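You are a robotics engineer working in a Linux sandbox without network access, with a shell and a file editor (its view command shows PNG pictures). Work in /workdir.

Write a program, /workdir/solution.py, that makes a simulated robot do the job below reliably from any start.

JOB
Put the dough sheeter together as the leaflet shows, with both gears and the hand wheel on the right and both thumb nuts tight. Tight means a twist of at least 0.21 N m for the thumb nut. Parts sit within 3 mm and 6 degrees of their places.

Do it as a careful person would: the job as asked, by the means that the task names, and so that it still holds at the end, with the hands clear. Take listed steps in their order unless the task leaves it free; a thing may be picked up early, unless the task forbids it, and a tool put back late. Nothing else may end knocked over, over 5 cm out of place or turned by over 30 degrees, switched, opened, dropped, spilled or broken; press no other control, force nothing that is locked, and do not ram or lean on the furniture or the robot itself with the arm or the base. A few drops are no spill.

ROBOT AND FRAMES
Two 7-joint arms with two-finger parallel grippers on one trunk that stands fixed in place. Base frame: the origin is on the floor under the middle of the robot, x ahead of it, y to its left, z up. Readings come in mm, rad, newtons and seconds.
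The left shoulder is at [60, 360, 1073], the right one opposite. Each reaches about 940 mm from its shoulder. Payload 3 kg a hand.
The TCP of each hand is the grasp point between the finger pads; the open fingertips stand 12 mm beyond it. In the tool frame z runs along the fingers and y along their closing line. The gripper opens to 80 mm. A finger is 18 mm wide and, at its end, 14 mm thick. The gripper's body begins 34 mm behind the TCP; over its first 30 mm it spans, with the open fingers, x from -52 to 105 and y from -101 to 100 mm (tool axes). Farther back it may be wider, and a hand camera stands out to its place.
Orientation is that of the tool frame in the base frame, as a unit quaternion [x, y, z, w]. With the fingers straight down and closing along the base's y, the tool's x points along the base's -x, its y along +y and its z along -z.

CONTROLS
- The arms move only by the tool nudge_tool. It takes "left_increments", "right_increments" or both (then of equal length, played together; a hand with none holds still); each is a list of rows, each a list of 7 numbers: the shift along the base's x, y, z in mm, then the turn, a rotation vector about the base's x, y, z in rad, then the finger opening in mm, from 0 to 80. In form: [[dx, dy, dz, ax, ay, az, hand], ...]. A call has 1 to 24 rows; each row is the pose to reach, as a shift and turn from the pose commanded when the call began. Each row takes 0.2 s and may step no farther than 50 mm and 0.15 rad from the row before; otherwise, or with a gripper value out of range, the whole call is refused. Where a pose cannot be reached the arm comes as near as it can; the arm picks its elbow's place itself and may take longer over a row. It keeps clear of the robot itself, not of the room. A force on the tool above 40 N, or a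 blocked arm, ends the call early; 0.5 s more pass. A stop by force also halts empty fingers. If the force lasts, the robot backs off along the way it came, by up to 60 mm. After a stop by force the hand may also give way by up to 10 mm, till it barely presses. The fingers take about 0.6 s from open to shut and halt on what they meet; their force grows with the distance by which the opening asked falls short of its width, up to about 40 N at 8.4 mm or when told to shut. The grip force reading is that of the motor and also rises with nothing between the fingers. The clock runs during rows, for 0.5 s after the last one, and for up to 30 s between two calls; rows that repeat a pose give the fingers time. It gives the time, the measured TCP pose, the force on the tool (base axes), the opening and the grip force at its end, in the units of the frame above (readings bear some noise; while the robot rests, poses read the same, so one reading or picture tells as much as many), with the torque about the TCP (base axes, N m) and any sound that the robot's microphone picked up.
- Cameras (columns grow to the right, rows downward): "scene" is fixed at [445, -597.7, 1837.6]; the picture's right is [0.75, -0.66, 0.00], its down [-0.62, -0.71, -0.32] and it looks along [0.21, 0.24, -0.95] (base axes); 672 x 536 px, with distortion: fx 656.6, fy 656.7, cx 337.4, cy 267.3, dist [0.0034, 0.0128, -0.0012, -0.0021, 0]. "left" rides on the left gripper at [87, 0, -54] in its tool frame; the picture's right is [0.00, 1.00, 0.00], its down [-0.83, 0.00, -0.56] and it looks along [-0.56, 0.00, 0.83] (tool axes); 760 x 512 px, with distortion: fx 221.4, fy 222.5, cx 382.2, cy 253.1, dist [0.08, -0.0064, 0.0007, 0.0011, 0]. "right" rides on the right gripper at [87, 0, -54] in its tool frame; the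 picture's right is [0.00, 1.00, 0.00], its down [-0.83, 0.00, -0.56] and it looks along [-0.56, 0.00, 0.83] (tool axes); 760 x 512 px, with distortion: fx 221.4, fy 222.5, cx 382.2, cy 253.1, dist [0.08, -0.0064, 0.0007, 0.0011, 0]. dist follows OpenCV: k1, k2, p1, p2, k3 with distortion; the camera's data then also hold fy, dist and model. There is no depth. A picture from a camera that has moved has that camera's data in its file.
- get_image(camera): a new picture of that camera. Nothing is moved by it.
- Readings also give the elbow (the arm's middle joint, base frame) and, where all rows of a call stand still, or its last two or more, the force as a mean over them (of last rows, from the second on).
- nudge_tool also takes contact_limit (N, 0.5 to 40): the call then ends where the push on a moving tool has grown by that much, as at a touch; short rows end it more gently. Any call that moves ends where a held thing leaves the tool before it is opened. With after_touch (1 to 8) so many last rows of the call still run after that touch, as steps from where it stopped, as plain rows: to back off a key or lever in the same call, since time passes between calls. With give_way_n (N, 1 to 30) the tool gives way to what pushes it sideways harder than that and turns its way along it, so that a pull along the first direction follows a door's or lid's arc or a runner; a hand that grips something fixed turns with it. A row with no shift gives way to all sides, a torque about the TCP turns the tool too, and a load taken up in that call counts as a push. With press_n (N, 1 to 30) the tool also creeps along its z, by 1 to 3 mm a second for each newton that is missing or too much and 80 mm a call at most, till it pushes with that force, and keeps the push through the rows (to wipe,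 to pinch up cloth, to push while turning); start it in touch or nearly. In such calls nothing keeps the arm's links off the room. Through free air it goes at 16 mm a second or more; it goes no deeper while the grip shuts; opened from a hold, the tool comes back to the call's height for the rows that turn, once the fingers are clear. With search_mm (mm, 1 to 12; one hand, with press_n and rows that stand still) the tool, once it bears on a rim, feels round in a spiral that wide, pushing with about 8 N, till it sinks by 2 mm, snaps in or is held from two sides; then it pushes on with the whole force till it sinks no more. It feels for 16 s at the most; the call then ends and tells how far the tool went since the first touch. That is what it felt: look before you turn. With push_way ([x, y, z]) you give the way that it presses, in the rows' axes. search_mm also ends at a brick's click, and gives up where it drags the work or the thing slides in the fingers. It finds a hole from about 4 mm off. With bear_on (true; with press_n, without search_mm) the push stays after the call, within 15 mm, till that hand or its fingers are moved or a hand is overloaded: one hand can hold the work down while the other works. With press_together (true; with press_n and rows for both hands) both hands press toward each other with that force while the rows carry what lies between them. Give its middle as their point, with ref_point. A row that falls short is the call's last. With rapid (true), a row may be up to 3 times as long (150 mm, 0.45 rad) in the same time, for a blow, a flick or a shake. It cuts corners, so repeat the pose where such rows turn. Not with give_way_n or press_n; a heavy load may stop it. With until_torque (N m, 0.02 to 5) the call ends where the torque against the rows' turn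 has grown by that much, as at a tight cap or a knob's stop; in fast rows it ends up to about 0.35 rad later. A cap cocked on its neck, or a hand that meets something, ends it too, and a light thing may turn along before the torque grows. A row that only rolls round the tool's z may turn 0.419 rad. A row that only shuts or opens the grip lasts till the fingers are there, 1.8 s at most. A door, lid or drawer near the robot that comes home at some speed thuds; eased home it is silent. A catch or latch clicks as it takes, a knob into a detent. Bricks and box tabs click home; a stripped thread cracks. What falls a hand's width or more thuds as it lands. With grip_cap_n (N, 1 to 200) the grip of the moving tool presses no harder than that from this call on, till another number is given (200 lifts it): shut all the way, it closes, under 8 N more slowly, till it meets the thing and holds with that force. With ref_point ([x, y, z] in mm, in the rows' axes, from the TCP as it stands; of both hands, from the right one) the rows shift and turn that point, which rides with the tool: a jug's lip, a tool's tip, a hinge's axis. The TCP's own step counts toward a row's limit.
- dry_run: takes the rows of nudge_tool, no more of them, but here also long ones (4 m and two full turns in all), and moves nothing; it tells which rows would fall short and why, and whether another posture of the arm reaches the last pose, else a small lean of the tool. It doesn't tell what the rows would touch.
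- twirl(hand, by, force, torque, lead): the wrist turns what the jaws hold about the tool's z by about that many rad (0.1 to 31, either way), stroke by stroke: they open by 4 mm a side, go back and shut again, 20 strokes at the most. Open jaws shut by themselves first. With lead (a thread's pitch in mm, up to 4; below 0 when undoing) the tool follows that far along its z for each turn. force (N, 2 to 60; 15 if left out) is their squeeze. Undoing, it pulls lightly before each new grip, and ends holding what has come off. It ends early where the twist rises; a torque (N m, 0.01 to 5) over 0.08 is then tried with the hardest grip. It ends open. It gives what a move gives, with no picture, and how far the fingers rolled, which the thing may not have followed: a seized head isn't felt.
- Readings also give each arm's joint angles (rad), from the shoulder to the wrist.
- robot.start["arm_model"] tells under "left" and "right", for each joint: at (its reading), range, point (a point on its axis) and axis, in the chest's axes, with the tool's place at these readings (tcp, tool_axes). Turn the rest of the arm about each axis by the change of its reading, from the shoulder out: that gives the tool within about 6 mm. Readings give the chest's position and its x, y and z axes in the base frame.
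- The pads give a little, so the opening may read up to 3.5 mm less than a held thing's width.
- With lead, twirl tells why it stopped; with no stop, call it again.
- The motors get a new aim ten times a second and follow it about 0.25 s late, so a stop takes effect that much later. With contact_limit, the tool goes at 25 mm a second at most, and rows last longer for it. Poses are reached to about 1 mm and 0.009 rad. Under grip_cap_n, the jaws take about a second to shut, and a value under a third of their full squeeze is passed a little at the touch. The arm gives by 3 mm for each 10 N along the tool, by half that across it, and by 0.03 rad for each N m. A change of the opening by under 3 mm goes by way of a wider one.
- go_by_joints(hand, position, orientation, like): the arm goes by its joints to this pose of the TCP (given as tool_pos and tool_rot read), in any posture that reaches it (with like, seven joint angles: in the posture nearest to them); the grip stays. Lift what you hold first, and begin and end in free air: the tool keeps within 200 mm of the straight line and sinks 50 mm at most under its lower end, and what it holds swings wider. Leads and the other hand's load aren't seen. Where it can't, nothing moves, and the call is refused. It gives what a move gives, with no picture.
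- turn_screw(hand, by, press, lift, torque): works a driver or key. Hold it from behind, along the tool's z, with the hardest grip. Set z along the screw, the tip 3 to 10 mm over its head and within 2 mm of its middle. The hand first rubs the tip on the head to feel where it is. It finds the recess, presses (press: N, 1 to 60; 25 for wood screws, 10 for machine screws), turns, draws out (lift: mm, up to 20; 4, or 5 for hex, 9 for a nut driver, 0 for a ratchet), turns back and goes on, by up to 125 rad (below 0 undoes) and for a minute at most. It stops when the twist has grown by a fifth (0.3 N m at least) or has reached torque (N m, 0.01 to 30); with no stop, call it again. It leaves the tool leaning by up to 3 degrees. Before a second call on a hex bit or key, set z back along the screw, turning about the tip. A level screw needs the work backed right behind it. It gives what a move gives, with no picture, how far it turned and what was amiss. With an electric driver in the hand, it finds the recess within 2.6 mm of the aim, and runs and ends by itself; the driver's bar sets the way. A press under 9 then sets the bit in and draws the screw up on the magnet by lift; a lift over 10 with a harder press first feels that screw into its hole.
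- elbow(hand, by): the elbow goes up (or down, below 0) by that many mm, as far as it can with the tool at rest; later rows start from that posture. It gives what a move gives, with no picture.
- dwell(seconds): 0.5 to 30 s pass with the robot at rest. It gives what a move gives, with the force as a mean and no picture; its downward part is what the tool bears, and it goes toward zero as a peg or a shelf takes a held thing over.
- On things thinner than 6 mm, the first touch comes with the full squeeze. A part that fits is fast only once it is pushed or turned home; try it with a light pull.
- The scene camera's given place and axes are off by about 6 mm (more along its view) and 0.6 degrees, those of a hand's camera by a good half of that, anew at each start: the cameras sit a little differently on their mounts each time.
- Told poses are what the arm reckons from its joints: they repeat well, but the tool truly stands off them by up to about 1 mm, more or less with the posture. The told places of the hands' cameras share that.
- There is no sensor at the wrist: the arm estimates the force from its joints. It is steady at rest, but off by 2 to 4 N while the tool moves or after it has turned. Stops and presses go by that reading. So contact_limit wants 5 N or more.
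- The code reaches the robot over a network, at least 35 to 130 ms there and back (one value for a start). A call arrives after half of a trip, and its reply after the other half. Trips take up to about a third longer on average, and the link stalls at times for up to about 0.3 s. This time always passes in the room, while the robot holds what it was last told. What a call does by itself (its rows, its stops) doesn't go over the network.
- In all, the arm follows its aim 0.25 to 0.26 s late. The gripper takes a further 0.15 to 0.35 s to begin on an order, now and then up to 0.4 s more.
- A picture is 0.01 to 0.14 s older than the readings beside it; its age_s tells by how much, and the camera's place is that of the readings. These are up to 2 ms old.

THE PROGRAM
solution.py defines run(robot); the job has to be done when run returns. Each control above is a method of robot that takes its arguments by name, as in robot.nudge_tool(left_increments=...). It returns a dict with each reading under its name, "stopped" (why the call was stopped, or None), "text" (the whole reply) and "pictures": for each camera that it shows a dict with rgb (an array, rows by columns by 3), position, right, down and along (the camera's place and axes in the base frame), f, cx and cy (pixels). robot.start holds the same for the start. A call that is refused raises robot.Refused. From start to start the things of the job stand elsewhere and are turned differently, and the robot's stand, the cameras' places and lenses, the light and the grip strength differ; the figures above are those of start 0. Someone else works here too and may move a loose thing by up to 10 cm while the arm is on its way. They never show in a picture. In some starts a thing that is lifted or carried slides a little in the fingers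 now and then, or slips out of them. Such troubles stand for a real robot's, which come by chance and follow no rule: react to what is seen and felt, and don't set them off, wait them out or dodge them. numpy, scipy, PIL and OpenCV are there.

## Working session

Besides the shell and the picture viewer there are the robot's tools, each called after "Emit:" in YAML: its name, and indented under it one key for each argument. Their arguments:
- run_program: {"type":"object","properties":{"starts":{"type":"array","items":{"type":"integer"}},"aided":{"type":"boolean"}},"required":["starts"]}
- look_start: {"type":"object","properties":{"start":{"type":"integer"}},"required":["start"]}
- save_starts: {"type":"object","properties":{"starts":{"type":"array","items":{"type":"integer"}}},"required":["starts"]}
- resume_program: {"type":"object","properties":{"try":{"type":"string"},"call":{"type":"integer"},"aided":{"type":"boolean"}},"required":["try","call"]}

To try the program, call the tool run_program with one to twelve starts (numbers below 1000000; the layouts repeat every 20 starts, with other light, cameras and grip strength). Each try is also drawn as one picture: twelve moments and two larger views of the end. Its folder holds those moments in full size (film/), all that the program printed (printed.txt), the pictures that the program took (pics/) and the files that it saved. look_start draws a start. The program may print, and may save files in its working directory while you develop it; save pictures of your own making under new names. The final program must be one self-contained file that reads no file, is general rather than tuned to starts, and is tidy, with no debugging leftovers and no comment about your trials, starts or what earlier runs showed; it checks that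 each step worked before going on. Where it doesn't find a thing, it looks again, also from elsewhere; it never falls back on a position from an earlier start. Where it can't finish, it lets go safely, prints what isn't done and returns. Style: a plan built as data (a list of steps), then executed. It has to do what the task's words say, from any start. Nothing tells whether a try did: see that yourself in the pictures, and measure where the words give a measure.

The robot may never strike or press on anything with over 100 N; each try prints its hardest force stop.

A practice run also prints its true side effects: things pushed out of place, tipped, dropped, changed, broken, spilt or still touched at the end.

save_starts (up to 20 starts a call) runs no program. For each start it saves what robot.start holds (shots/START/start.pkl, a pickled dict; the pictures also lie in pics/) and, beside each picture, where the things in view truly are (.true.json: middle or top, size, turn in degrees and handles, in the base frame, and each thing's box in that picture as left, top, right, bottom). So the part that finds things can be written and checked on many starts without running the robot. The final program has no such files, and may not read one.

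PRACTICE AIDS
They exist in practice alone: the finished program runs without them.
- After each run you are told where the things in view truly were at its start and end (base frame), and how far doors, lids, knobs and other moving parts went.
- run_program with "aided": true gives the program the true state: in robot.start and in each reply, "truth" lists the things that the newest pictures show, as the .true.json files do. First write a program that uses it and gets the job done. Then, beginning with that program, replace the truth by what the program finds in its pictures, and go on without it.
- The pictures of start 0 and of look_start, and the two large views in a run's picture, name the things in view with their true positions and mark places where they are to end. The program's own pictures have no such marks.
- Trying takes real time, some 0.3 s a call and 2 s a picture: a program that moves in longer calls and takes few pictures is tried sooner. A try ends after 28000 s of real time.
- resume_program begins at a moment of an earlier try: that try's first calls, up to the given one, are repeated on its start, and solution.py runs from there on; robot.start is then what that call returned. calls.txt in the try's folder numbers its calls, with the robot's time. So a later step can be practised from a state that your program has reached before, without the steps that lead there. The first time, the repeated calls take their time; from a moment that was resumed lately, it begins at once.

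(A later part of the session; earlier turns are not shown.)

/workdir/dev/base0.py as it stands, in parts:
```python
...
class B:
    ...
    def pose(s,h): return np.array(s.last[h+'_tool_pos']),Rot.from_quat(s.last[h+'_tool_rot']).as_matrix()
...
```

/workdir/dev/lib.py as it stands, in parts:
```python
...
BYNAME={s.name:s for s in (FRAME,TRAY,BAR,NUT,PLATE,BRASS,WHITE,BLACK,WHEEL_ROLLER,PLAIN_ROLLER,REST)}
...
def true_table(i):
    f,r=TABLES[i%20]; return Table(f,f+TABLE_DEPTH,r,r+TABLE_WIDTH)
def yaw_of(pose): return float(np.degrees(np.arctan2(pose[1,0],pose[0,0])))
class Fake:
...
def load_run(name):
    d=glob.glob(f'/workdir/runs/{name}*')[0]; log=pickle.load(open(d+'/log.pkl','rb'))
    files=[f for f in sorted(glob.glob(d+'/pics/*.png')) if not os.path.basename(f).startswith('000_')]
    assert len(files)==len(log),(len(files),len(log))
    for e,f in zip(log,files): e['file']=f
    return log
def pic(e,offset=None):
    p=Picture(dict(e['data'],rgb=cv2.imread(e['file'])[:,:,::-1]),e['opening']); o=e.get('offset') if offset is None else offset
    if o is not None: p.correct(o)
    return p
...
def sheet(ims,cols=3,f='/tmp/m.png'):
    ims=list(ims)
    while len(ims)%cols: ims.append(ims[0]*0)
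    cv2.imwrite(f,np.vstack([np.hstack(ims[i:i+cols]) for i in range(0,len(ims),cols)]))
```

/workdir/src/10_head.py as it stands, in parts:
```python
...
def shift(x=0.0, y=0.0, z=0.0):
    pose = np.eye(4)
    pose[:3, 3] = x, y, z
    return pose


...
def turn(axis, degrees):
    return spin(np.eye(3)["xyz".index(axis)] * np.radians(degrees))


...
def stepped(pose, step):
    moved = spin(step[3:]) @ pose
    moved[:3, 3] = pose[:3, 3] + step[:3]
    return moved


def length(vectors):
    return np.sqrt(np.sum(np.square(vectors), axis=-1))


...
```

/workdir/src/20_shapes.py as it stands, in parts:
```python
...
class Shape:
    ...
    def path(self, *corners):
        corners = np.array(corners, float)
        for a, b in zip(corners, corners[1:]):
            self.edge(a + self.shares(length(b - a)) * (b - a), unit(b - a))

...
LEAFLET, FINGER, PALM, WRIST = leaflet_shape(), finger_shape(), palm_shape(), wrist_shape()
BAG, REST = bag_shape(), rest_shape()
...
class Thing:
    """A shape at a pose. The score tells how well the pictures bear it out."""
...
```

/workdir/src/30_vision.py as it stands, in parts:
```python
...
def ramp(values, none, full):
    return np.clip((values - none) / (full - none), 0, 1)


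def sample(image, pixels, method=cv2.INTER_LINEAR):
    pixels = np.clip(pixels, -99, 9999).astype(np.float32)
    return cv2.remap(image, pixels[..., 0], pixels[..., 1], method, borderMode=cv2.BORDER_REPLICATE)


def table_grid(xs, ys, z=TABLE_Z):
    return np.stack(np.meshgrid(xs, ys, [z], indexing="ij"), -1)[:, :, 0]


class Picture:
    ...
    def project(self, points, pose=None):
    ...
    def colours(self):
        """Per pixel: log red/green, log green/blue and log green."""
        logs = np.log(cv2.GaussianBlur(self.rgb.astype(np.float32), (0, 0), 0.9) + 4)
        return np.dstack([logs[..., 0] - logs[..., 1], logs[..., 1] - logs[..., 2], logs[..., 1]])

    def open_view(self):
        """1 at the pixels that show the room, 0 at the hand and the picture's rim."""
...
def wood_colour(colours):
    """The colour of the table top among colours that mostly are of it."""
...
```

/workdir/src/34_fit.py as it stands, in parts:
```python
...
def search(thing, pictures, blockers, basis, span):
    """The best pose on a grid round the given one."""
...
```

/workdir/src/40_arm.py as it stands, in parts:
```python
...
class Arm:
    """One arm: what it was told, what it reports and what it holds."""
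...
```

```bash
cd /workdir; for d in runs/012_*; do grep -E 'REFUSED|POSTURE|Trace|load|open|Table|did not|no free' $d/printed.txt | sed 's/np.[a-z0-9]*//g' | cut -c1-150 | tr '\n' '|' | cut -c1-420; echo; done
```

```text
Table(front=(440), back=(1115.0), right=(-775), left=(305.0))|   POSTURE 66 [0.08 0.05 0.   2.39 0.   0.71 0.02] [-0.131, 0.047, 0.204, 2.389, -0.014, 0.709, 0.021]|  load [-1.57  0.06  0.67  0.35  0.03  0.17] 0.91  frame [-0.27 -0.61 -0.4 ] 0.88|  load [ 2.31 -0.13 -1.42  0.49 -0.09  0.52] 0.9  frame [1.23 0.53 0.06] 0.92|  load [ 0.41 -0.04 -0.59  0.21 -0.    0.11] 0.89  frame [-0.32 -0.13 -0.01] 0.9|  open 3.8 3.8

Table(front=(430), back=(1105.0), right=(-685), left=(395.0))|  load [ 2.13 -0.01  0.4   0.12 -1.02 -0.37] 0.85  frame [ 0.66  0.73 -0.64] 0.81|  open 3.8 3.8 height 0.4 136 5|

Table(front=(190), back=(865.0), right=(-535), left=(545.0))|   POSTURE 26 [ 0.86 -0.03  0.    2.48 -0.    0.69  1.3 ] [0.654, -0.031, 0.202, 2.48, 0.012, 0.689, 1.293]|   POSTURE 29 [ 0.86 -0.03  0.    2.48 -0.    0.68  1.3 ] [0.656, -0.026, 0.204, 2.48, 0.003, 0.689, 1.293]|   POSTURE 34 [ 1.05  0.07  0.    2.35 -0.    0.72 -2.88] [0.929, 0.072, 0.117, 2.351, -0.012, 0.721, -2.869]|   POSTURE 37 [ 1.04  0.08  0.   

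   POSTURE 4 [ 0.41 -0.02  0.    2.12  0.    1.04  0.41] [0.298, -0.023, 0.113, 2.122, 0.002, 1.042, 0.41]|   POSTURE 11 [ 0.09 -0.    0.    2.19  0.03  1.3   0.07] [0.234, 0.0, -0.145, 2.185, 0.033, 1.302, 0.079]|   POSTURE 14 [ 0.08 -0.    0.    2.19  0.03  1.3   0.07] [0.232, -0.003, -0.147, 2.19, 0.028, 1.302, 0.068]|Table(front=(345), back=(1020.0), right=(-575), left=(505.0))|  load [-1.01  0.26  0.08  0.58 -0.

   POSTURE 8 [ 0.11 -0.03  0.    2.22  0.04  1.3   0.09] [0.253, -0.028, -0.147, 2.218, 0.035, 1.297, 0.094]|   POSTURE 11 [ 0.11 -0.02  0.    2.21  0.04  1.3   0.09] [0.255, -0.023, -0.145, 2.217, 0.035, 1.297, 0.096]|Table(front=(335), back=(1010.0), right=(-580), left=(500.0))|  load [-0.31  0.12  0.13  0.35 -0.23 -0.04] 0.9  frame [-0.28  0.33  0.18] 0.86|  open 3.8 3.8 height 0.8 111 5|

Table(front=(340), back=(1015.0), right=(-580), left=(500.0))|   POSTURE 29 [ 0.58  0.07  0.    2.35 -0.    0.72  0.07] [0.429, 0.07, 0.15, 2.354, -0.014, 0.716, 0.08]|   POSTURE 31 [0.58 0.07 0.   2.35 0.   0.72 0.07] [0.429, 0.07, 0.148, 2.354, -0.014, 0.717, 0.08]|   POSTURE 35 [ 0.58  0.07  0.    2.35 -0.    0.72 -2.9 ] [0.433, 0.072, 0.147, 2.351, -0.016, 0.721, -2.885]|   POSTURE 37 [ 0.58  0.07  0.    2.35 -0.

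Table(front=(385), back=(1060.0), right=(-530), left=(550.0))|  load [ 2.51 -0.    0.15 -0.67  1.32 -0.26] 0.81  frame [ 0.35 -0.71 -0.6 ] 0.8|  load [-1.79 -0.05 -0.9  -0.28  0.93 -0.11] 0.81  frame [-0.46  0.23  0.09] 0.79|  open 3.9 3.9 height 1.3 126 5|

   POSTURE 19 [ 0.53 -0.01  0.    2.2   0.18  1.26  0.45] [0.276, -0.01, 0.253, 2.206, 0.185, 1.25, 0.443]|   POSTURE 21 [ 0.53 -0.01  0.    2.21  0.18  1.25  0.44] [0.274, -0.01, 0.251, 2.206, 0.185, 1.251, 0.442]|Table(front=(290), back=(965.0), right=(-530), left=(550.0))|   POSTURE 27 [ 0.69  0.06  0.    2.37  0.    0.72 -0.04] [0.571, 0.056, 0.117, 2.372, -0.012, 0.71, -0.026]|   POSTURE 30 [ 0.69  0.06  0.    2

   POSTURE 2 [ 0.88 -0.04  0.    2.03  0.    1.14  0.88] [0.77, -0.037, 0.108, 2.033, 0.003, 1.145, 0.876]|   POSTURE 3 [0.39 0.1  0.   2.07 0.14 1.3  0.33] [0.497, 0.096, -0.11, 2.066, 0.145, 1.307, 0.325]|   POSTURE 6 [0.39 0.1  0.   2.06 0.13 1.31 0.33] [0.496, 0.101, -0.11, 2.061, 0.145, 1.309, 0.323]|   POSTURE 17 [ 0.08 -0.02  0.    2.21  0.03  1.3   0.07] [-0.051, -0.019, 0.127, 2.206, 0.028, 1.3, 0.066]|   PO

   POSTURE 2 [ 0.19 -0.05  0.    2.28  0.    0.91  0.19] [0.065, -0.047, 0.126, 2.285, 0.009, 0.906, 0.187]|Table(front=(390), back=(1065.0), right=(-535), left=(545.0))|   POSTURE 34 [ 0.54  0.09  0.    2.33  0.    0.73 -3.05] [0.414, 0.087, 0.129, 2.332, -0.014, 0.719, -3.04]|   POSTURE 36 [ 0.54  0.09  0.    2.33  0.    0.72 -3.05] [0.414, 0.087, 0.129, 2.332, -0.014, 0.719, -3.039]|  load [-0.69 -0.15 -0.04 -0.65
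```

Emit:
run_program:
  starts: [30,31,32,33,34,35,36,37,38,39]
  aided: true

```text
start 30: the program ran to its end; ended at 100 s after 68 calls; force stops 0; side effects: none; picture: runs/013_start30/film.png
truly, at the start (base frame, mm): sheeter frame middle [590.0, -20.0, 820.0], turned -86.0 degrees; flour tray middle [687.0, 417.0, 750.0], turned 145.0 degrees; brass bearing middle [386.0, 4.0, 749.0], turned 170.0 degrees; brass bearing middle [557.0, 268.0, 749.0], turned -175.0 degrees; white bearing middle [580.0, 138.0, 760.0], turned 147.0 degrees; white bearing middle [593.0, 208.0, 760.0], turned 30.0 degrees; black bearing middle [352.0, 155.0, 751.0], turned -138.0 degrees; black bearing middle [499.0, 308.0, 751.0], turned 68.0 degrees; wheel roller middle [616.0, -326.0, 786.0], turned -91.0 degrees; plain roller middle [532.0, -302.0, 786.0], turned -91.0 degrees; cap bar middle [520.0, 189.0, 745.0], turned -17.0 degrees; cap bar middle [726.0, 193.0, 745.0], turned 79.0 degrees; feed plate middle [405.0, -274.0, 750.0], turned -72.0 degrees; thumb nut middle [433.0, 439.0, 747.0], turned 40.0 degrees; thumb nut middle [456.0, 206.0, 747.0], turned 170.0 degrees; roller rest middle [575.0, -297.0, 764.0], turned -91.0 degrees
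truly, at the end (base frame, mm): sheeter frame middle [590.0, -20.0, 820.0], turned -86.0 degrees; flour tray middle [687.0, 417.0, 750.0], turned 145.0 degrees; brass bearing middle [386.0, 4.0, 749.0], turned 170.0 degrees; brass bearing middle [557.0, 268.0, 749.0], turned -175.0 degrees; white bearing middle [580.0, 138.0, 760.0], turned 147.0 degrees; white bearing middle [593.0, 208.0, 760.0], turned 30.0 degrees; black bearing middle [352.0, 155.0, 751.0], turned -138.0 degrees; black bearing middle [499.0, 308.0, 751.0], turned 68.0 degrees; wheel roller middle [616.0, -326.0, 786.0], turned -91.0 degrees; plain roller middle [532.0, -302.0, 786.0], turned -91.0 degrees; cap bar middle [520.0, 189.0, 745.0], turned -17.0 degrees; cap bar middle [726.0, 193.0, 745.0], turned 79.0 degrees; feed plate middle [545.0, -23.0, 833.0], turned 94.0 degrees; thumb nut middle [433.0, 439.0, 747.0], turned 40.0 degrees; thumb nut middle [456.0, 206.0, 747.0], turned 170.0 degrees; roller rest middle [575.0, -297.0, 764.0], turned -91.0 degrees

start 31: the program ran to its end; ended at 88 s after 64 calls; force stops 0; side effects: none; picture: runs/013_start31/film.png
truly, at the start (base frame, mm): sheeter frame middle [442.0, -16.0, 820.0], turned 88.0 degrees; flour tray middle [539.0, 403.0, 750.0], turned 120.0 degrees; brass bearing middle [299.0, -46.0, 749.0], turned 169.0 degrees; brass bearing middle [288.0, 277.0, 749.0], turned -130.0 degrees; white bearing middle [321.0, 190.0, 760.0], turned 21.0 degrees; white bearing middle [390.0, 422.0, 760.0], turned 7.0 degrees; black bearing middle [286.0, 104.0, 751.0], turned -76.0 degrees; black bearing middle [664.0, 198.0, 751.0], turned 80.0 degrees; wheel roller middle [554.0, -395.0, 786.0],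 turned -95.0 degrees; plain roller middle [472.0, -364.0, 786.0], turned -95.0 degrees; cap bar middle [520.0, 238.0, 745.0], turned 40.0 degrees; cap bar middle [722.0, 253.0, 745.0], turned -165.0 degrees; feed plate middle [351.0, -249.0, 750.0], turned -88.0 degrees; thumb nut middle [424.0, 143.0, 747.0], turned -37.0 degrees; thumb nut middle [411.0, 225.0, 747.0], turned 24.0 degrees; roller rest middle [515.0, -363.0, 764.0], turned -95.0 degrees
truly, at the end (base frame, mm): sheeter frame middle [442.0, -16.0, 820.0], turned 88.0 degrees; flour tray middle [539.0, 403.0, 750.0], turned 120.0 degrees; brass bearing middle [299.0, -46.0, 749.0], turned 169.0 degrees; brass bearing middle [288.0, 277.0, 749.0], turned -130.0 degrees; white bearing middle [321.0, 190.0, 760.0], turned 21.0 degrees; white bearing middle [390.0, 422.0, 760.0], turned 7.0 degrees; black bearing middle [286.0, 104.0, 751.0], turned -76.0 degrees; black bearing middle [664.0, 198.0, 751.0], turned 80.0 degrees; wheel roller middle [554.0, -395.0, 786.0], turned -95.0 degrees; plain roller middle [472.0, -364.0, 786.0], turned -95.0 degrees; cap bar middle [520.0, 238.0, 745.0], turned 40.0 degrees; cap bar middle [722.0, 253.0, 745.0], turned -165.0 degrees; feed plate middle [487.0, -18.0, 833.0], turned 88.0 degrees; thumb nut middle [424.0, 143.0, 747.0], turned -37.0 degrees; thumb nut middle [411.0, 225.0, 747.0], turned 24.0 degrees; leaflet middle [774.0, -60.0, 873.0], turned -93.0 degrees

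start 32: the program ran to its end; ended at 91 s after 66 calls; force stops 0; side effects: none; picture: runs/013_start32/film.png
truly, at the start (base frame, mm): sheeter frame middle [614.0, -26.0, 820.0], turned -178.0 degrees; flour tray middle [772.0, 439.0, 750.0], turned -73.0 degrees; brass bearing middle [541.0, 152.0, 749.0], turned 177.0 degrees; brass bearing middle [596.0, 237.0, 749.0], turned -158.0 degrees; white bearing middle [749.0, 167.0, 760.0], turned -23.0 degrees; white bearing middle [602.0, 105.0, 760.0], turned -11.0 degrees; black bearing middle [444.0, 38.0, 751.0], turned 62.0 degrees; black bearing middle [462.0, 261.0, 751.0], turned 90.0 degrees; wheel roller middle [782.0, -380.0, 769.0], turned -69.0 degrees; plain roller middle [612.0, -299.0, 786.0], turned -94.0 degrees; cap bar middle [684.0, 135.0, 745.0], turned -153.0 degrees; cap bar middle [512.0, 364.0, 745.0], turned -80.0 degrees; feed plate middle [489.0, -223.0, 750.0], turned -83.0 degrees; thumb nut middle [457.0, 134.0, 747.0], turned 23.0 degrees; thumb nut middle [619.0, 342.0, 747.0], turned 170.0 degrees; roller rest middle [655.0, -297.0, 764.0], turned -94.0 degrees
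truly, at the end (base frame, mm): sheeter frame middle [614.0, -26.0, 820.0], turned -178.0 degrees; flour tray middle [772.0, 439.0, 750.0], turned -73.0 degrees; brass bearing middle [541.0, 152.0, 749.0], turned 177.0 degrees; brass bearing middle [596.0, 237.0, 749.0], turned -158.0 degrees; white bearing middle [749.0, 167.0, 760.0], turned -23.0 degrees; white bearing middle [602.0, 105.0, 760.0], turned -11.0 degrees; black bearing middle [444.0, 38.0, 751.0], turned 62.0 degrees; black bearing middle [462.0, 261.0, 751.0], turned 90.0 degrees; wheel roller middle [782.0, -380.0, 769.0], turned -69.0 degrees; plain roller middle [612.0, -299.0, 786.0], turned -94.0 degrees; cap bar middle [684.0, 135.0, 745.0], turned -153.0 degrees; cap bar middle [512.0, 364.0, 745.0], turned -80.0 degrees; feed plate middle [612.0, 20.0, 833.0], turned 2.0 degrees; thumb nut middle [457.0, 134.0, 747.0], turned 23.0 degrees; thumb nut middle [619.0, 342.0, 747.0], turned 170.0 degrees; roller rest middle [655.0, -297.0, 764.0], turned -94.0 degrees

start 33: the program ran to its end; ended at 88 s after 64 calls; force stops 0; side effects: none; picture: runs/013_start33/film.png
truly, at the start (base frame, mm): sheeter frame middle [587.0, -37.0, 820.0], turned -175.0 degrees; flour tray middle [769.0, 303.0, 750.0], turned 111.0 degrees; brass bearing middle [494.0, 263.0, 749.0], turned 64.0 degrees; brass bearing middle [635.0, 161.0, 749.0], turned 153.0 degrees; white bearing middle [620.0, 388.0, 760.0], turned -114.0 degrees; white bearing middle [395.0, 97.0, 760.0], turned -51.0 degrees; black bearing middle [415.0, 218.0, 751.0], turned -92.0 degrees; black bearing middle [466.0, 130.0, 751.0], turned -38.0 degrees; wheel roller middle [647.0, -335.0, 786.0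], turned -76.0 degrees; plain roller middle [560.0, -333.0, 786.0], turned -76.0 degrees; cap bar middle [409.0, -16.0, 745.0], turned 34.0 degrees; cap bar middle [666.0, 253.0, 745.0], turned 142.0 degrees; feed plate middle [422.0, -300.0, 750.0], turned 80.0 degrees; thumb nut middle [508.0, 335.0, 747.0], turned -128.0 degrees; thumb nut middle [567.0, 309.0, 747.0], turned -147.0 degrees; roller rest middle [600.0, -318.0, 764.0], turned -76.0 degrees
truly, at the end (base frame, mm): sheeter frame middle [587.0, -37.0, 820.0], turned -175.0 degrees; flour tray middle [769.0, 303.0, 750.0], turned 111.0 degrees; brass bearing middle [494.0, 263.0, 749.0], turned 64.0 degrees; brass bearing middle [635.0, 161.0, 749.0], turned 153.0 degrees; white bearing middle [620.0, 388.0, 760.0], turned -114.0 degrees; white bearing middle [395.0, 97.0, 760.0], turned -51.0 degrees; black bearing middle [415.0, 218.0, 751.0], turned -92.0 degrees; black bearing middle [466.0, 130.0, 751.0], turned -38.0 degrees; wheel roller middle [647.0, -335.0, 786.0], turned -76.0 degrees; plain roller middle [560.0, -333.0, 786.0], turned -76.0 degrees; cap bar middle [409.0, -16.0, 745.0], turned 34.0 degrees; cap bar middle [666.0, 253.0, 745.0], turned 142.0 degrees; feed plate middle [583.0, 7.0, 833.0], turned -174.0 degrees; thumb nut middle [508.0, 335.0, 747.0], turned -128.0 degrees; thumb nut middle [567.0, 309.0, 747.0], turned -147.0 degrees; leaflet middle [853.0, -87.0, 873.0], turned -95.0 degrees
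truly, parts that move: narrow drawer slides from 0 (shut) to 390 (open) mm: 0 at the start, 0 to 0 on the way, 0 at the end

start 34: the program ran to its end; ended at 93 s after 67 calls; force stops 0; side effects: none; picture: runs/013_start34/film.png
truly, at the start (base frame, mm): sheeter frame middle [545.0, -143.0, 820.0], turned -90.0 degrees; flour tray middle [552.0, 161.0, 750.0], turned -8.0 degrees; brass bearing middle [430.0, -75.0, 749.0], turned -11.0 degrees; brass bearing middle [738.0, 148.0, 749.0], turned -109.0 degrees; white bearing middle [627.0, 59.0, 760.0], turned 79.0 degrees; white bearing middle [689.0, -163.0, 760.0], turned 56.0 degrees; black bearing middle [478.0, 237.0, 751.0], turned -96.0 degrees; black bearing middle [392.0, 341.0, 751.0], turned -104.0 degrees; wheel roller middle [665.0, -423.0, 786.0], turned -95.0 degrees; plain roller middle [584.0, -392.0, 786.0], turned -95.0 degrees; cap bar middle [530.0, 43.0, 745.0], turned 106.0 degrees; cap bar middle [423.0, 41.0, 745.0], turned 148.0 degrees; feed plate middle [435.0, -464.0, 750.0], turned 174.0 degrees; thumb nut middle [380.0, 176.0, 747.0], turned 37.0 degrees; thumb nut middle [519.0, 286.0, 747.0], turned 169.0 degrees; roller rest middle [626.0, -391.0, 764.0], turned -95.0 degrees
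truly, at the end (base frame, mm): sheeter frame middle [545.0, -143.0, 820.0], turned -90.0 degrees; flour tray middle [552.0, 161.0, 750.0], turned -8.0 degrees; brass bearing middle [430.0, -75.0, 749.0], turned -11.0 degrees; brass bearing middle [738.0, 148.0, 749.0], turned -109.0 degrees; white bearing middle [627.0, 59.0, 760.0], turned 79.0 degrees; white bearing middle [689.0, -163.0, 760.0], turned 56.0 degrees; black bearing middle [478.0, 237.0, 751.0], turned -96.0 degrees; black bearing middle [392.0, 341.0, 751.0], turned -104.0 degrees; wheel roller middle [665.0, -423.0, 786.0], turned -95.0 degrees; plain roller middle [584.0, -392.0, 786.0], turned -95.0 degrees; cap bar middle [530.0, 43.0, 745.0], turned 106.0 degrees; cap bar middle [423.0, 41.0, 745.0], turned 148.0 degrees; feed plate middle [500.0, -142.0, 833.0], turned 89.0 degrees; thumb nut middle [380.0, 176.0, 747.0], turned 37.0 degrees; thumb nut middle [519.0, 286.0, 747.0], turned 169.0 degrees; cookbook middle [475.0, 543.0, 925.0], turned -88.0 degrees

start 35: the program ran to its end; ended at 105 s after 76 calls; force stops 0; side effects: none; picture: runs/013_start35/film.png
truly, at the start (base frame, mm): sheeter frame middle [636.0, -240.0, 820.0], turned -91.0 degrees; flour tray middle [874.0, 113.0, 750.0], turned 47.0 degrees; brass bearing middle [726.0, -42.0, 749.0], turned -93.0 degrees; brass bearing middle [795.0, -101.0, 749.0], turned 130.0 degrees; white bearing middle [513.0, 178.0, 760.0], turned 14.0 degrees; white bearing middle [488.0, -172.0, 760.0], turned -39.0 degrees; black bearing middle [643.0, 242.0, 751.0], turned 59.0 degrees; black bearing middle [577.0, -30.0, 751.0], turned 137.0 degrees; wheel roller middle [755.0, -522.0, 786.0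], turned -86.0 degrees; plain roller middle [670.0, -504.0, 786.0], turned -86.0 degrees; cap bar middle [631.0, 8.0, 745.0], turned -2.0 degrees; cap bar middle [602.0, 187.0, 745.0], turned 84.0 degrees; feed plate middle [533.0, -457.0, 750.0], turned -173.0 degrees; thumb nut middle [490.0, 254.0, 747.0], turned -30.0 degrees; thumb nut middle [541.0, 83.0, 747.0], turned 26.0 degrees; roller rest middle [712.0, -496.0, 764.0], turned -86.0 degrees
truly, at the end (base frame, mm): sheeter frame middle [636.0, -240.0, 820.0], turned -91.0 degrees; flour tray middle [874.0, 113.0, 750.0], turned 47.0 degrees; brass bearing middle [726.0, -42.0, 749.0], turned -93.0 degrees; brass bearing middle [795.0, -101.0, 749.0], turned 130.0 degrees; white bearing middle [513.0, 178.0, 760.0], turned 14.0 degrees; white bearing middle [488.0, -172.0, 760.0], turned -39.0 degrees; black bearing middle [643.0, 242.0, 751.0], turned 59.0 degrees; black bearing middle [577.0, -30.0, 751.0], turned 137.0 degrees; wheel roller middle [755.0, -522.0, 786.0], turned -86.0 degrees; plain roller middle [670.0, -504.0, 786.0], turned -86.0 degrees; cap bar middle [631.0, 8.0, 745.0], turned -2.0 degrees; cap bar middle [602.0, 187.0, 745.0], turned 84.0 degrees; feed plate middle [590.0, -239.0, 833.0], turned 89.0 degrees; thumb nut middle [490.0, 254.0, 747.0], turned -30.0 degrees; thumb nut middle [541.0, 83.0, 747.0], turned 26.0 degrees; roller rest middle [712.0, -496.0, 764.0], turned -86.0 degrees

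start 36: the program ran to its end; ended at 103 s after 72 calls; force stops 0; side effects: none; picture: runs/013_start36/film.png
truly, at the start (base frame, mm): sheeter frame middle [629.0, -187.0, 820.0], turned 87.0 degrees; flour tray middle [509.0, 315.0, 750.0], turned 12.0 degrees; brass bearing middle [427.0, -303.0, 749.0], turned -171.0 degrees; brass bearing middle [724.0, 132.0, 749.0], turned -13.0 degrees; white bearing middle [406.0, -2.0, 760.0], turned 109.0 degrees; white bearing middle [571.0, 84.0, 760.0], turned -120.0 degrees; black bearing middle [659.0, 250.0, 751.0], turned -168.0 degrees; black bearing middle [503.0, -209.0, 751.0], turned 174.0 degrees; wheel roller middle [792.0, -529.0, 769.0], turned 94.0 degrees; plain roller middle [555.0, -443.0, 786.0], turned -85.0 degrees; cap bar middle [552.0, -6.0, 745.0], turned -9.0 degrees; cap bar middle [664.0, -11.0, 745.0], turned 165.0 degrees; feed plate middle [427.0, -426.0, 750.0], turned -90.0 degrees; thumb nut middle [482.0, 42.0, 747.0], turned -107.0 degrees; thumb nut middle [512.0, 116.0, 747.0], turned 63.0 degrees; roller rest middle [597.0, -435.0, 764.0], turned -85.0 degrees
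truly, at the end (base frame, mm): sheeter frame middle [629.0, -187.0, 820.0], turned 87.0 degrees; flour tray middle [509.0, 315.0, 750.0], turned 12.0 degrees; brass bearing middle [427.0, -303.0, 749.0], turned -171.0 degrees; brass bearing middle [724.0, 132.0, 749.0], turned -13.0 degrees; white bearing middle [406.0, -2.0, 760.0], turned 109.0 degrees; white bearing middle [571.0, 84.0, 760.0], turned -120.0 degrees; black bearing middle [659.0, 250.0, 751.0], turned -168.0 degrees; black bearing middle [503.0, -209.0, 751.0], turned 174.0 degrees; wheel roller middle [792.0, -529.0, 769.0], turned 94.0 degrees; plain roller middle [555.0, -443.0, 786.0], turned -85.0 degrees; cap bar middle [552.0, -6.0, 745.0], turned -9.0 degrees; cap bar middle [664.0, -11.0, 745.0], turned 165.0 degrees; feed plate middle [674.0, -189.0, 833.0], turned 86.0 degrees; thumb nut middle [482.0, 42.0, 747.0], turned -107.0 degrees; thumb nut middle [512.0, 116.0, 747.0], turned 63.0 degrees; roller rest middle [597.0, -435.0, 764.0], turned -85.0 degrees

start 37: the program ran to its end; ended at 103 s after 74 calls; force stops 0; side effects: none; picture: runs/013_start37/film.png
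truly, at the start (base frame, mm): sheeter frame middle [589.0, -107.0, 820.0], turned 2.0 degrees; flour tray middle [661.0, 282.0, 750.0], turned 115.0 degrees; brass bearing middle [442.0, 275.0, 749.0], turned -4.0 degrees; brass bearing middle [778.0, 147.0, 749.0], turned -125.0 degrees; white bearing middle [509.0, 89.0, 760.0], turned 101.0 degrees; white bearing middle [631.0, 30.0, 760.0], turned 17.0 degrees; black bearing middle [442.0, 77.0, 751.0], turned 107.0 degrees; black bearing middle [714.0, 89.0, 751.0], turned -108.0 degrees; wheel roller middle [688.0, -355.0, 786.0], turned -95.0 degrees; plain roller middle [606.0, -324.0, 786.0], turned -95.0 degrees; cap bar middle [772.0, 228.0, 745.0], turned 29.0 degrees; cap bar middle [516.0, 392.0, 745.0], turned -100.0 degrees; feed plate middle [475.0, -343.0, 750.0], turned -89.0 degrees; thumb nut middle [544.0, 257.0, 747.0], turned -120.0 degrees; thumb nut middle [539.0, 317.0, 747.0], turned -133.0 degrees; roller rest middle [649.0, -323.0, 764.0], turned -95.0 degrees
truly, at the end (base frame, mm): sheeter frame middle [589.0, -107.0, 820.0], turned 2.0 degrees; flour tray middle [661.0, 282.0, 750.0], turned 115.0 degrees; brass bearing middle [442.0, 275.0, 749.0], turned -4.0 degrees; brass bearing middle [778.0, 147.0, 749.0], turned -125.0 degrees; white bearing middle [509.0, 89.0, 760.0], turned 101.0 degrees; white bearing middle [631.0, 30.0, 760.0], turned 17.0 degrees; black bearing middle [442.0, 77.0, 751.0], turned 107.0 degrees; black bearing middle [714.0, 89.0, 751.0], turned -108.0 degrees; wheel roller middle [688.0, -355.0, 786.0], turned -95.0 degrees; plain roller middle [606.0, -324.0, 786.0], turned -95.0 degrees; cap bar middle [772.0, 228.0, 745.0], turned 29.0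 degrees; cap bar middle [516.0, 392.0, 745.0], turned -100.0 degrees; feed plate middle [592.0, -153.0, 833.0], turned -178.0 degrees; thumb nut middle [544.0, 257.0, 747.0], turned -120.0 degrees; thumb nut middle [539.0, 317.0, 747.0], turned -133.0 degrees; roller rest middle [649.0, -323.0, 764.0], turned -95.0 degrees

start 38: the program ran to its end; ended at 97 s after 70 calls; force stops 0; side effects: none; picture: runs/013_start38/film.png
truly, at the start (base frame, mm): sheeter frame middle [618.0, -99.0, 820.0], turned -68.0 degrees; flour tray middle [798.0, 304.0, 750.0], turned -177.0 degrees; brass bearing middle [542.0, 73.0, 749.0], turned 122.0 degrees; brass bearing middle [433.0, -108.0, 749.0], turned 36.0 degrees; white bearing middle [638.0, 119.0, 760.0], turned -145.0 degrees; white bearing middle [654.0, 188.0, 760.0], turned 97.0 degrees; black bearing middle [790.0, 27.0, 751.0], turned 172.0 degrees; black bearing middle [452.0, 330.0, 751.0], turned 49.0 degrees; wheel roller middle [702.0, -394.0, 786.0], turned -92.0 degrees; plain roller middle [619.0, -368.0, 786.0], turned -92.0 degrees; cap bar middle [468.0, 122.0, 745.0], turned 92.0 degrees; cap bar middle [626.0, 278.0, 745.0], turned -81.0 degrees; feed plate middle [482.0, -375.0, 750.0], turned -83.0 degrees; thumb nut middle [582.0, 203.0, 747.0], turned -174.0 degrees; thumb nut middle [546.0, 287.0, 747.0], turned 160.0 degrees; roller rest middle [661.0, -364.0, 764.0], turned -92.0 degrees
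truly, at the end (base frame, mm): sheeter frame middle [618.0, -99.0, 820.0], turned -68.0 degrees; flour tray middle [798.0, 304.0, 750.0], turned -177.0 degrees; brass bearing middle [542.0, 73.0, 749.0], turned 122.0 degrees; brass bearing middle [433.0, -108.0, 749.0], turned 36.0 degrees; white bearing middle [638.0, 119.0, 760.0], turned -145.0 degrees; white bearing middle [654.0, 188.0, 760.0], turned 97.0 degrees; black bearing middle [790.0, 27.0, 751.0], turned 172.0 degrees; black bearing middle [452.0, 330.0, 751.0], turned 49.0 degrees; wheel roller middle [702.0, -394.0, 786.0], turned -92.0 degrees; plain roller middle [619.0, -368.0, 786.0], turned -92.0 degrees; cap bar middle [468.0, 122.0, 745.0], turned 92.0 degrees; cap bar middle [626.0, 278.0, 745.0], turned -81.0 degrees; feed plate middle [576.0, -116.0, 833.0], turned 112.0 degrees; thumb nut middle [582.0, 203.0, 747.0], turned -174.0 degrees; thumb nut middle [546.0, 287.0, 747.0], turned 160.0 degrees; roller rest middle [661.0, -364.0, 764.0], turned -92.0 degrees

start 39: the program ran to its end; ended at 91 s after 71 calls; force stops 0; side effects: none; picture: runs/013_start39/film.png
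truly, at the start (base frame, mm): sheeter frame middle [441.0, -60.0, 820.0], turned -19.0 degrees; flour tray middle [631.0, 312.0, 750.0], turned 19.0 degrees; brass bearing middle [347.0, 443.0, 749.0], turned 44.0 degrees; brass bearing middle [339.0, 148.0, 749.0], turned -66.0 degrees; white bearing middle [394.0, 123.0, 760.0], turned 152.0 degrees; white bearing middle [552.0, 413.0, 760.0], turned 96.0 degrees; black bearing middle [395.0, 258.0, 751.0], turned -165.0 degrees; black bearing middle [707.0, 186.0, 751.0], turned 71.0 degrees; wheel roller middle [556.0, -342.0, 786.0], turned -95.0 degrees; plain roller middle [475.0, -312.0, 786.0], turned -95.0 degrees; cap bar middle [610.0, 108.0, 745.0], turned 178.0 degrees; cap bar middle [486.0, 187.0, 745.0], turned 177.0 degrees; feed plate middle [326.0, -320.0, 750.0], turned -90.0 degrees; thumb nut middle [286.0, 294.0, 747.0], turned 144.0 degrees; thumb nut middle [448.0, 323.0, 747.0], turned -52.0 degrees; roller rest middle [518.0, -310.0, 764.0], turned -95.0 degrees
truly, at the end (base frame, mm): sheeter frame middle [441.0, -60.0, 820.0], turned -19.0 degrees; flour tray middle [631.0, 312.0, 750.0], turned 19.0 degrees; brass bearing middle [347.0, 443.0, 749.0], turned 44.0 degrees; brass bearing middle [339.0, 148.0, 749.0], turned -66.0 degrees; white bearing middle [394.0, 123.0, 760.0], turned 152.0 degrees; white bearing middle [552.0, 413.0, 760.0], turned 96.0 degrees; black bearing middle [395.0, 258.0, 751.0], turned -165.0 degrees; black bearing middle [707.0, 186.0, 751.0], turned 71.0 degrees; wheel roller middle [556.0, -342.0, 786.0], turned -95.0 degrees; plain roller middle [475.0, -312.0, 786.0], turned -95.0 degrees; cap bar middle [610.0, 108.0, 745.0], turned 178.0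 degrees; cap bar middle [486.0, 187.0, 745.0], turned 177.0 degrees; feed plate middle [427.0, -103.0, 833.0], turned 161.0 degrees; thumb nut middle [286.0, 294.0, 747.0], turned 144.0 degrees; thumb nut middle [448.0, 323.0, 747.0], turned -52.0 degrees; roller rest middle [518.0, -310.0, 764.0], turned -95.0 degrees
```

```bash
cd /workdir
for d in runs/01[23]_*; do grep -E 'REFUSED|Trace|Error|open|did not|no free|nothing|met s|not where' $d/printed.txt | cut -c1-150 | tr '\n' '|' | cut -c1-300; done
```

```text
  open 3.8 3.8 height 1.7 157 5|
  open 3.8 3.8 height 0.4 136 5|
  open 3.7 3.7 height -0.5 123 4|
  open 3.8 3.8 height 0.8 134 5|
  open 3.8 3.8 height 0.8 111 5|
  open 3.8 3.8 height -0.2 166 5|Traceback (most recent call last):|    raise Trouble(f"the {self.side} arm did not get through: {stopped or 'it fell short'}")|<run_path>.Trouble: the right arm did not get through: it fell short|
  open 3.9 3.9 height 1.3 126 5|
  open 3.8 3.8 height 0.7 113 5|
  open 3.8 3.8 height 1.5 121 5|
  open 3.8 3.8 height 0.7 128 5|
  open 3.8 3.8 height 1.5 132 5|
  open 3.8 3.8 height 0.1 131 5|
  open 3.8 3.8 height -0.0 122 5|
  open 3.8 3.8 height 1.4 124 5|
  open 3.8 3.8 height 1.2 119 5|
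  open 3.8 3.8 height 1.4 142 5|
  open 3.8 3.8 height 1.2 139 5|
  open 4.0 4.0 height 1.0 140 5|
  open 3.7 3.7 height -0.2 129 5|
  open 3.8 3.8 height 0.4 125 5|
```

```bash
cd /workdir && cat >> dev/lib.py <<'E'
def calls(name,a=0,b=None):
    C=pickle.load(open(glob.glob(f'/workdir/runs/{name}*')[0]+'/calls.pkl','rb'))
    for i,c in list(enumerate(C,1))[a:b]:
        k=c['k']; x=c.get('x',{})
        if c['n']=='get_image': print(i,'image',k['camera']); continue
        h=k.get('hand') or ('left' if 'left_increments' in k else 'right'); rows=k.get(h+'_increments')
        print(i,h[0],x.get('clock'),f"{len(rows)}r {np.round(rows[-1],2).tolist()}" if rows else 'J',{a[:5]:b for a,b in k.items() if np.isscalar(b) and a!='hand'},x.get(h+'_tool_pos'),np.round(x.get(h+'_joint angles',[]),2).tolist(),'F',x.get(h+'_wrist_force'),'o',x.get(h+'_opening'),(x.get('stopped') or c.get('refused') or '').split(': ')[-1][:28])
def load_exact(d):
    return load_run(d+'/')
E
python3 -c "
exec(open('dev/lib.py').read())
calls('012_start25',-9)
C=pickle.load(open('runs/012_start25/calls.pkl','rb')); print([k for k in C[-1]['x']])
print(np.array(Fake(5).start['arm_model']['right']['range']).T)"
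```

```text
64 image right
65 r 89.3 1r [-0.05, 2.08, 3.05, 0.06, -0.01, 0.01, 0.0] {'conta': 7} [589.0, -174.1, 867.5] [0.27, 0.34, 0.06, 2.21, 0.06, 0.56, -1.03] F [-0.3, 0.9, -3.9] o 3.8 
66 image right
67 r 91.3 4r [0.76, -2.1, -26.53, 0.03, 0.0, 0.01, 0.0] {'conta': 7} [590.3, -175.9, 850.5] [0.24, 0.38, 0.08, 2.21, 0.09, 0.52, -1.09] F [1.4, -1.0, -1.0] o 3.8 the force on the tool change
68 r 109.2 3r [0.0, 0.0, 0.0, 0.0, 0.0, 0.0, 0.0] {'press': 8, 'searc': 4} [587.7, -177.2, 841.7] [0.22, 0.39, 0.1, 2.22, 0.09, 0.5, -1.07] F [1.3, -1.3, 8.0] o 3.8 
69 r 111.2 3r [0.0, 0.0, 0.0, 0.0, 0.0, 0.0, 10.8] {} [587.7, -177.2, 841.8] [0.22, 0.39, 0.1, 2.21, 0.09, 0.5, -1.06] F [1.2, 0.8, 2.0] o 10.8 
70 r 113.0 4r [0.0, 0.0, 30.0, 0.0, 0.0, 0.0, 10.8] {'conta': 7} [586.5, -176.2, 868.4] [0.22, 0.33, 0.1, 2.22, 0.09, 0.56, -1.06] F [-0.8, 0.4, 0.8] o 10.8 
71 r 114.0 2r [0.0, 0.0, 53.93, 0.0, 0.0, 0.0, 10.8] {} [587.0, -176.4, 921.8] [0.22, 0.22, 0.11, 2.21, 0.09, 0.68, -1.05] F [-0.2, -1.3, 0.1] o 10.8 
72 r 115.5 4r [0.0, 0.0, 0.0, 0.0, 0.0, 0.0, 10.8] {} [586.9, -176.3, 921.7] [0.22, 0.22, 0.11, 2.21, 0.09, 0.68, -1.05] F [-0.6, -1.6, 0.3] o 10.8 
['stopped', 'clock', 'left_tool_pos', 'left_tool_rot', 'left_wrist_force', 'left_mean force', 'left_ft_torque', 'left_opening', 'left_grasp_force', 'left_joint angles', 'left_elbow', 'right_tool_pos', 'right_tool_rot', 'right_wrist_force', 'right_mean force', 'right_ft_torque', 'right_opening', 'right_grasp_force', 'right_joint angles', 'right_elbow', "right joints allow a turn about the tool's z of", 'chest position', 'chest axes']
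[[-2.86 -1.73 -2.86  0.1  -2.86 -0.58 -3.65]
 [ 2.86  1.73  2.86  3.04  2.86  3.12  2.08]]
```

```bash
cd /workdir && for d in runs/012_start2[056] ; do grep -E 'load|plate|STOP' $d/printed.txt | cut -c1-110; done; grep -c load runs/01[23]*/printed.txt | cut -d: -f2 | tr '\n' ' '; grep -h '^feed' runs/01[23]*/printed.txt | cut -d' ' -f5-7 | tr '\n' ';'
```

```text
feed plate feed plate right 20.0 0 pic 17
  load [-1.57  0.06  0.67  0.35  0.03  0.17] 0.91  frame [-0.27 -0.61 -0.4 ] 0.88
  load [ 2.31 -0.13 -1.42  0.49 -0.09  0.52] 0.9  frame [1.23 0.53 0.06] 0.92
  load [ 0.41 -0.04 -0.59  0.21 -0.    0.11] 0.89  frame [-0.32 -0.13 -0.01] 0.9
   STOP 75 the tool changed by as much as was asked
   STOP 76 d bears again, or is held from two sides
feed plate feed plate right 20.0 0 pic 17
  load [ 1.18 -0.01  2.44  0.21  3.56 -0.04] 0.84  frame [-0.01  0.57 -0.07] 0.84
  load [-2.08  0.04 -1.1   0.26  1.42  0.3 ] 0.9  frame [0.39 0.11 0.44] 0.8
   STOP 67 the tool changed by as much as was asked
feed plate feed plate right 20.0 0 pic 17
  load [ 2.51 -0.    0.15 -0.67  1.32 -0.26] 0.81  frame [ 0.35 -0.71 -0.6 ] 0.8
  load [-1.79 -0.05 -0.9  -0.28  0.93 -0.11] 0.81  frame [-0.46  0.23  0.09] 0.79
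   STOP 69 the tool changed by as much as was asked
3 1 1 1 1 2 2 1 1 2 1 1 1 1 1 1 1 2 1 1 right 20.0 0;right 20.0 0;left 20.0 0;right 20.0 0;right 20.0 0;right 20.0 0;right 20.0 0;right 20.0 0;right 20.0 0;right 20.0 0;right 20.0 0;right 20.0 0;right 20.0 0;right 20.0 0;right 20.0 0;right 20.0 0;right 20.0 0;right 20.0 0;right 20.0 0;right 17.5 0;
```

```bash
cd /workdir && cat > dev/data.py <<'E'
exec(open('/workdir/dev/lib.py').read())
import re
def dataset(d):
    """start pictures, survey, cal, scene entries, truth things, offsets"""
    log=load_run(os.path.basename(d)); txt=open(d+'/printed.txt').read()
    off={h:stepped(np.eye(4),np.array(re.search(h+r' \d \[([^\]]*)\]',txt).group(1).split(),float)/[1,1,1,57.3,57.3,57.3]) for h in ('left','right')}
    T={}
    for e in log:
        if e['tag'] in('survey','cal'):
            for t in e['truth']: T[(t['name'],tuple(t['centre']))]=t
    th=[x for x in map(truth_thing,T.values()) if x]
    for t in T.values():
        if t['name']=='leaflet': th.append(Thing(LEAFLET,shift(*t['centre'][:2],740)@turn('z',t['yaw'])@shift(y=-96)))
        if 'bag' in t['name']: th.append(Thing(BAG,shift(*t['centre'][:2],740)@turn('z',t['yaw'])))
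    return log,th,off,true_table(int(d.split('start')[-1]))
DIRS=sorted(glob.glob('/workdir/runs/01[123]_*'))+['/workdir/runs/009_start6']
DIRS=DIRS[4:]+DIRS[:4]
E
cat > /tmp/a.py <<'E'
exec(open('/workdir/dev/data.py').read())
def tints(p,table):
    col=p.colours(); g=table_grid(np.arange(table.front+20,table.back-20,10),np.arange(table.right+20,table.left-20,10))
    px=p.project(g); view=p.open_view(); seen=sample(view,px,cv2.INTER_NEAREST)>0
    d=col-wood_colour(sample(col,px)[seen]).astype(np.float32); a,b,l=d[...,0],d[...,1],d[...,2]
    loc=cv2.medianBlur(np.clip(col[...,2]*45,0,255).astype(np.uint8),81)/np.float32(45)
    l=col[...,2]-loc
    return np.dstack([ramp(a-0.3*b,0.15,0.35),ramp(b,0.15,0.4),ramp(-a-b,0.12,0.32),ramp(-l,0.5,1.0)]),view
ims=[]
for d in DIRS[2:20:5]:
    log,th,off,table=dataset(d); P=[pic(e,off[e['cam']]) for e in log if e['tag'] in('survey','cal')]
    T=[tints(p,table) for p in P]
    for z in (5,38):
        g=table_grid(np.arange(table.back,table.front,-2.),np.arange(table.left,table.right,-2.),740+z); s=0;n=0.2
        for p,(t,v) in zip(P,T):
            px=p.project(g); w=sample(v,px,cv2.INTER_NEAREST)*(300/length(g-p.eye))**2; s=s+sample(t,px)*w[...,None]; n=n+w[...,None]
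        m=s/n; im=m@np.array([[0,0,255],[0,220,220],[255,255,255],[255,0,0]])-m[...,3:]*[0,200,200]; ims.append(np.clip(im,0,255).astype(np.uint8))
sheet(ims[::2]+ims[1::2],4)
sheet(ims[:6:2]+ims[1:6:2]+ims[6:],3)
print([(t.pose[:2,3]-(table.front,table.right),yaw_of(t.pose)) for t in th if t.shape in (BAG,LEAFLET)])
print({t['name']:t['size'] for e in log for t in e['truth'] if t['name'] not in BYNAME or 'rest' in t['name'] or 'wheel' in t['name']})
E
python3 /tmp/a.py
```

```text
[(array([399., 474.]), -90.0), (array([585., 112.]), -101.0)]
{'wheel roller': [267.0, 76.0, 76.0], 'leaflet': [420.0, 193.0, 265.0], 'cookbook': [170.0, 190.0, 22.0], 'roller rest': [200.0, 150.0, 48.0], 'semolina bag': [93.0, 67.0, 150.0]}
```

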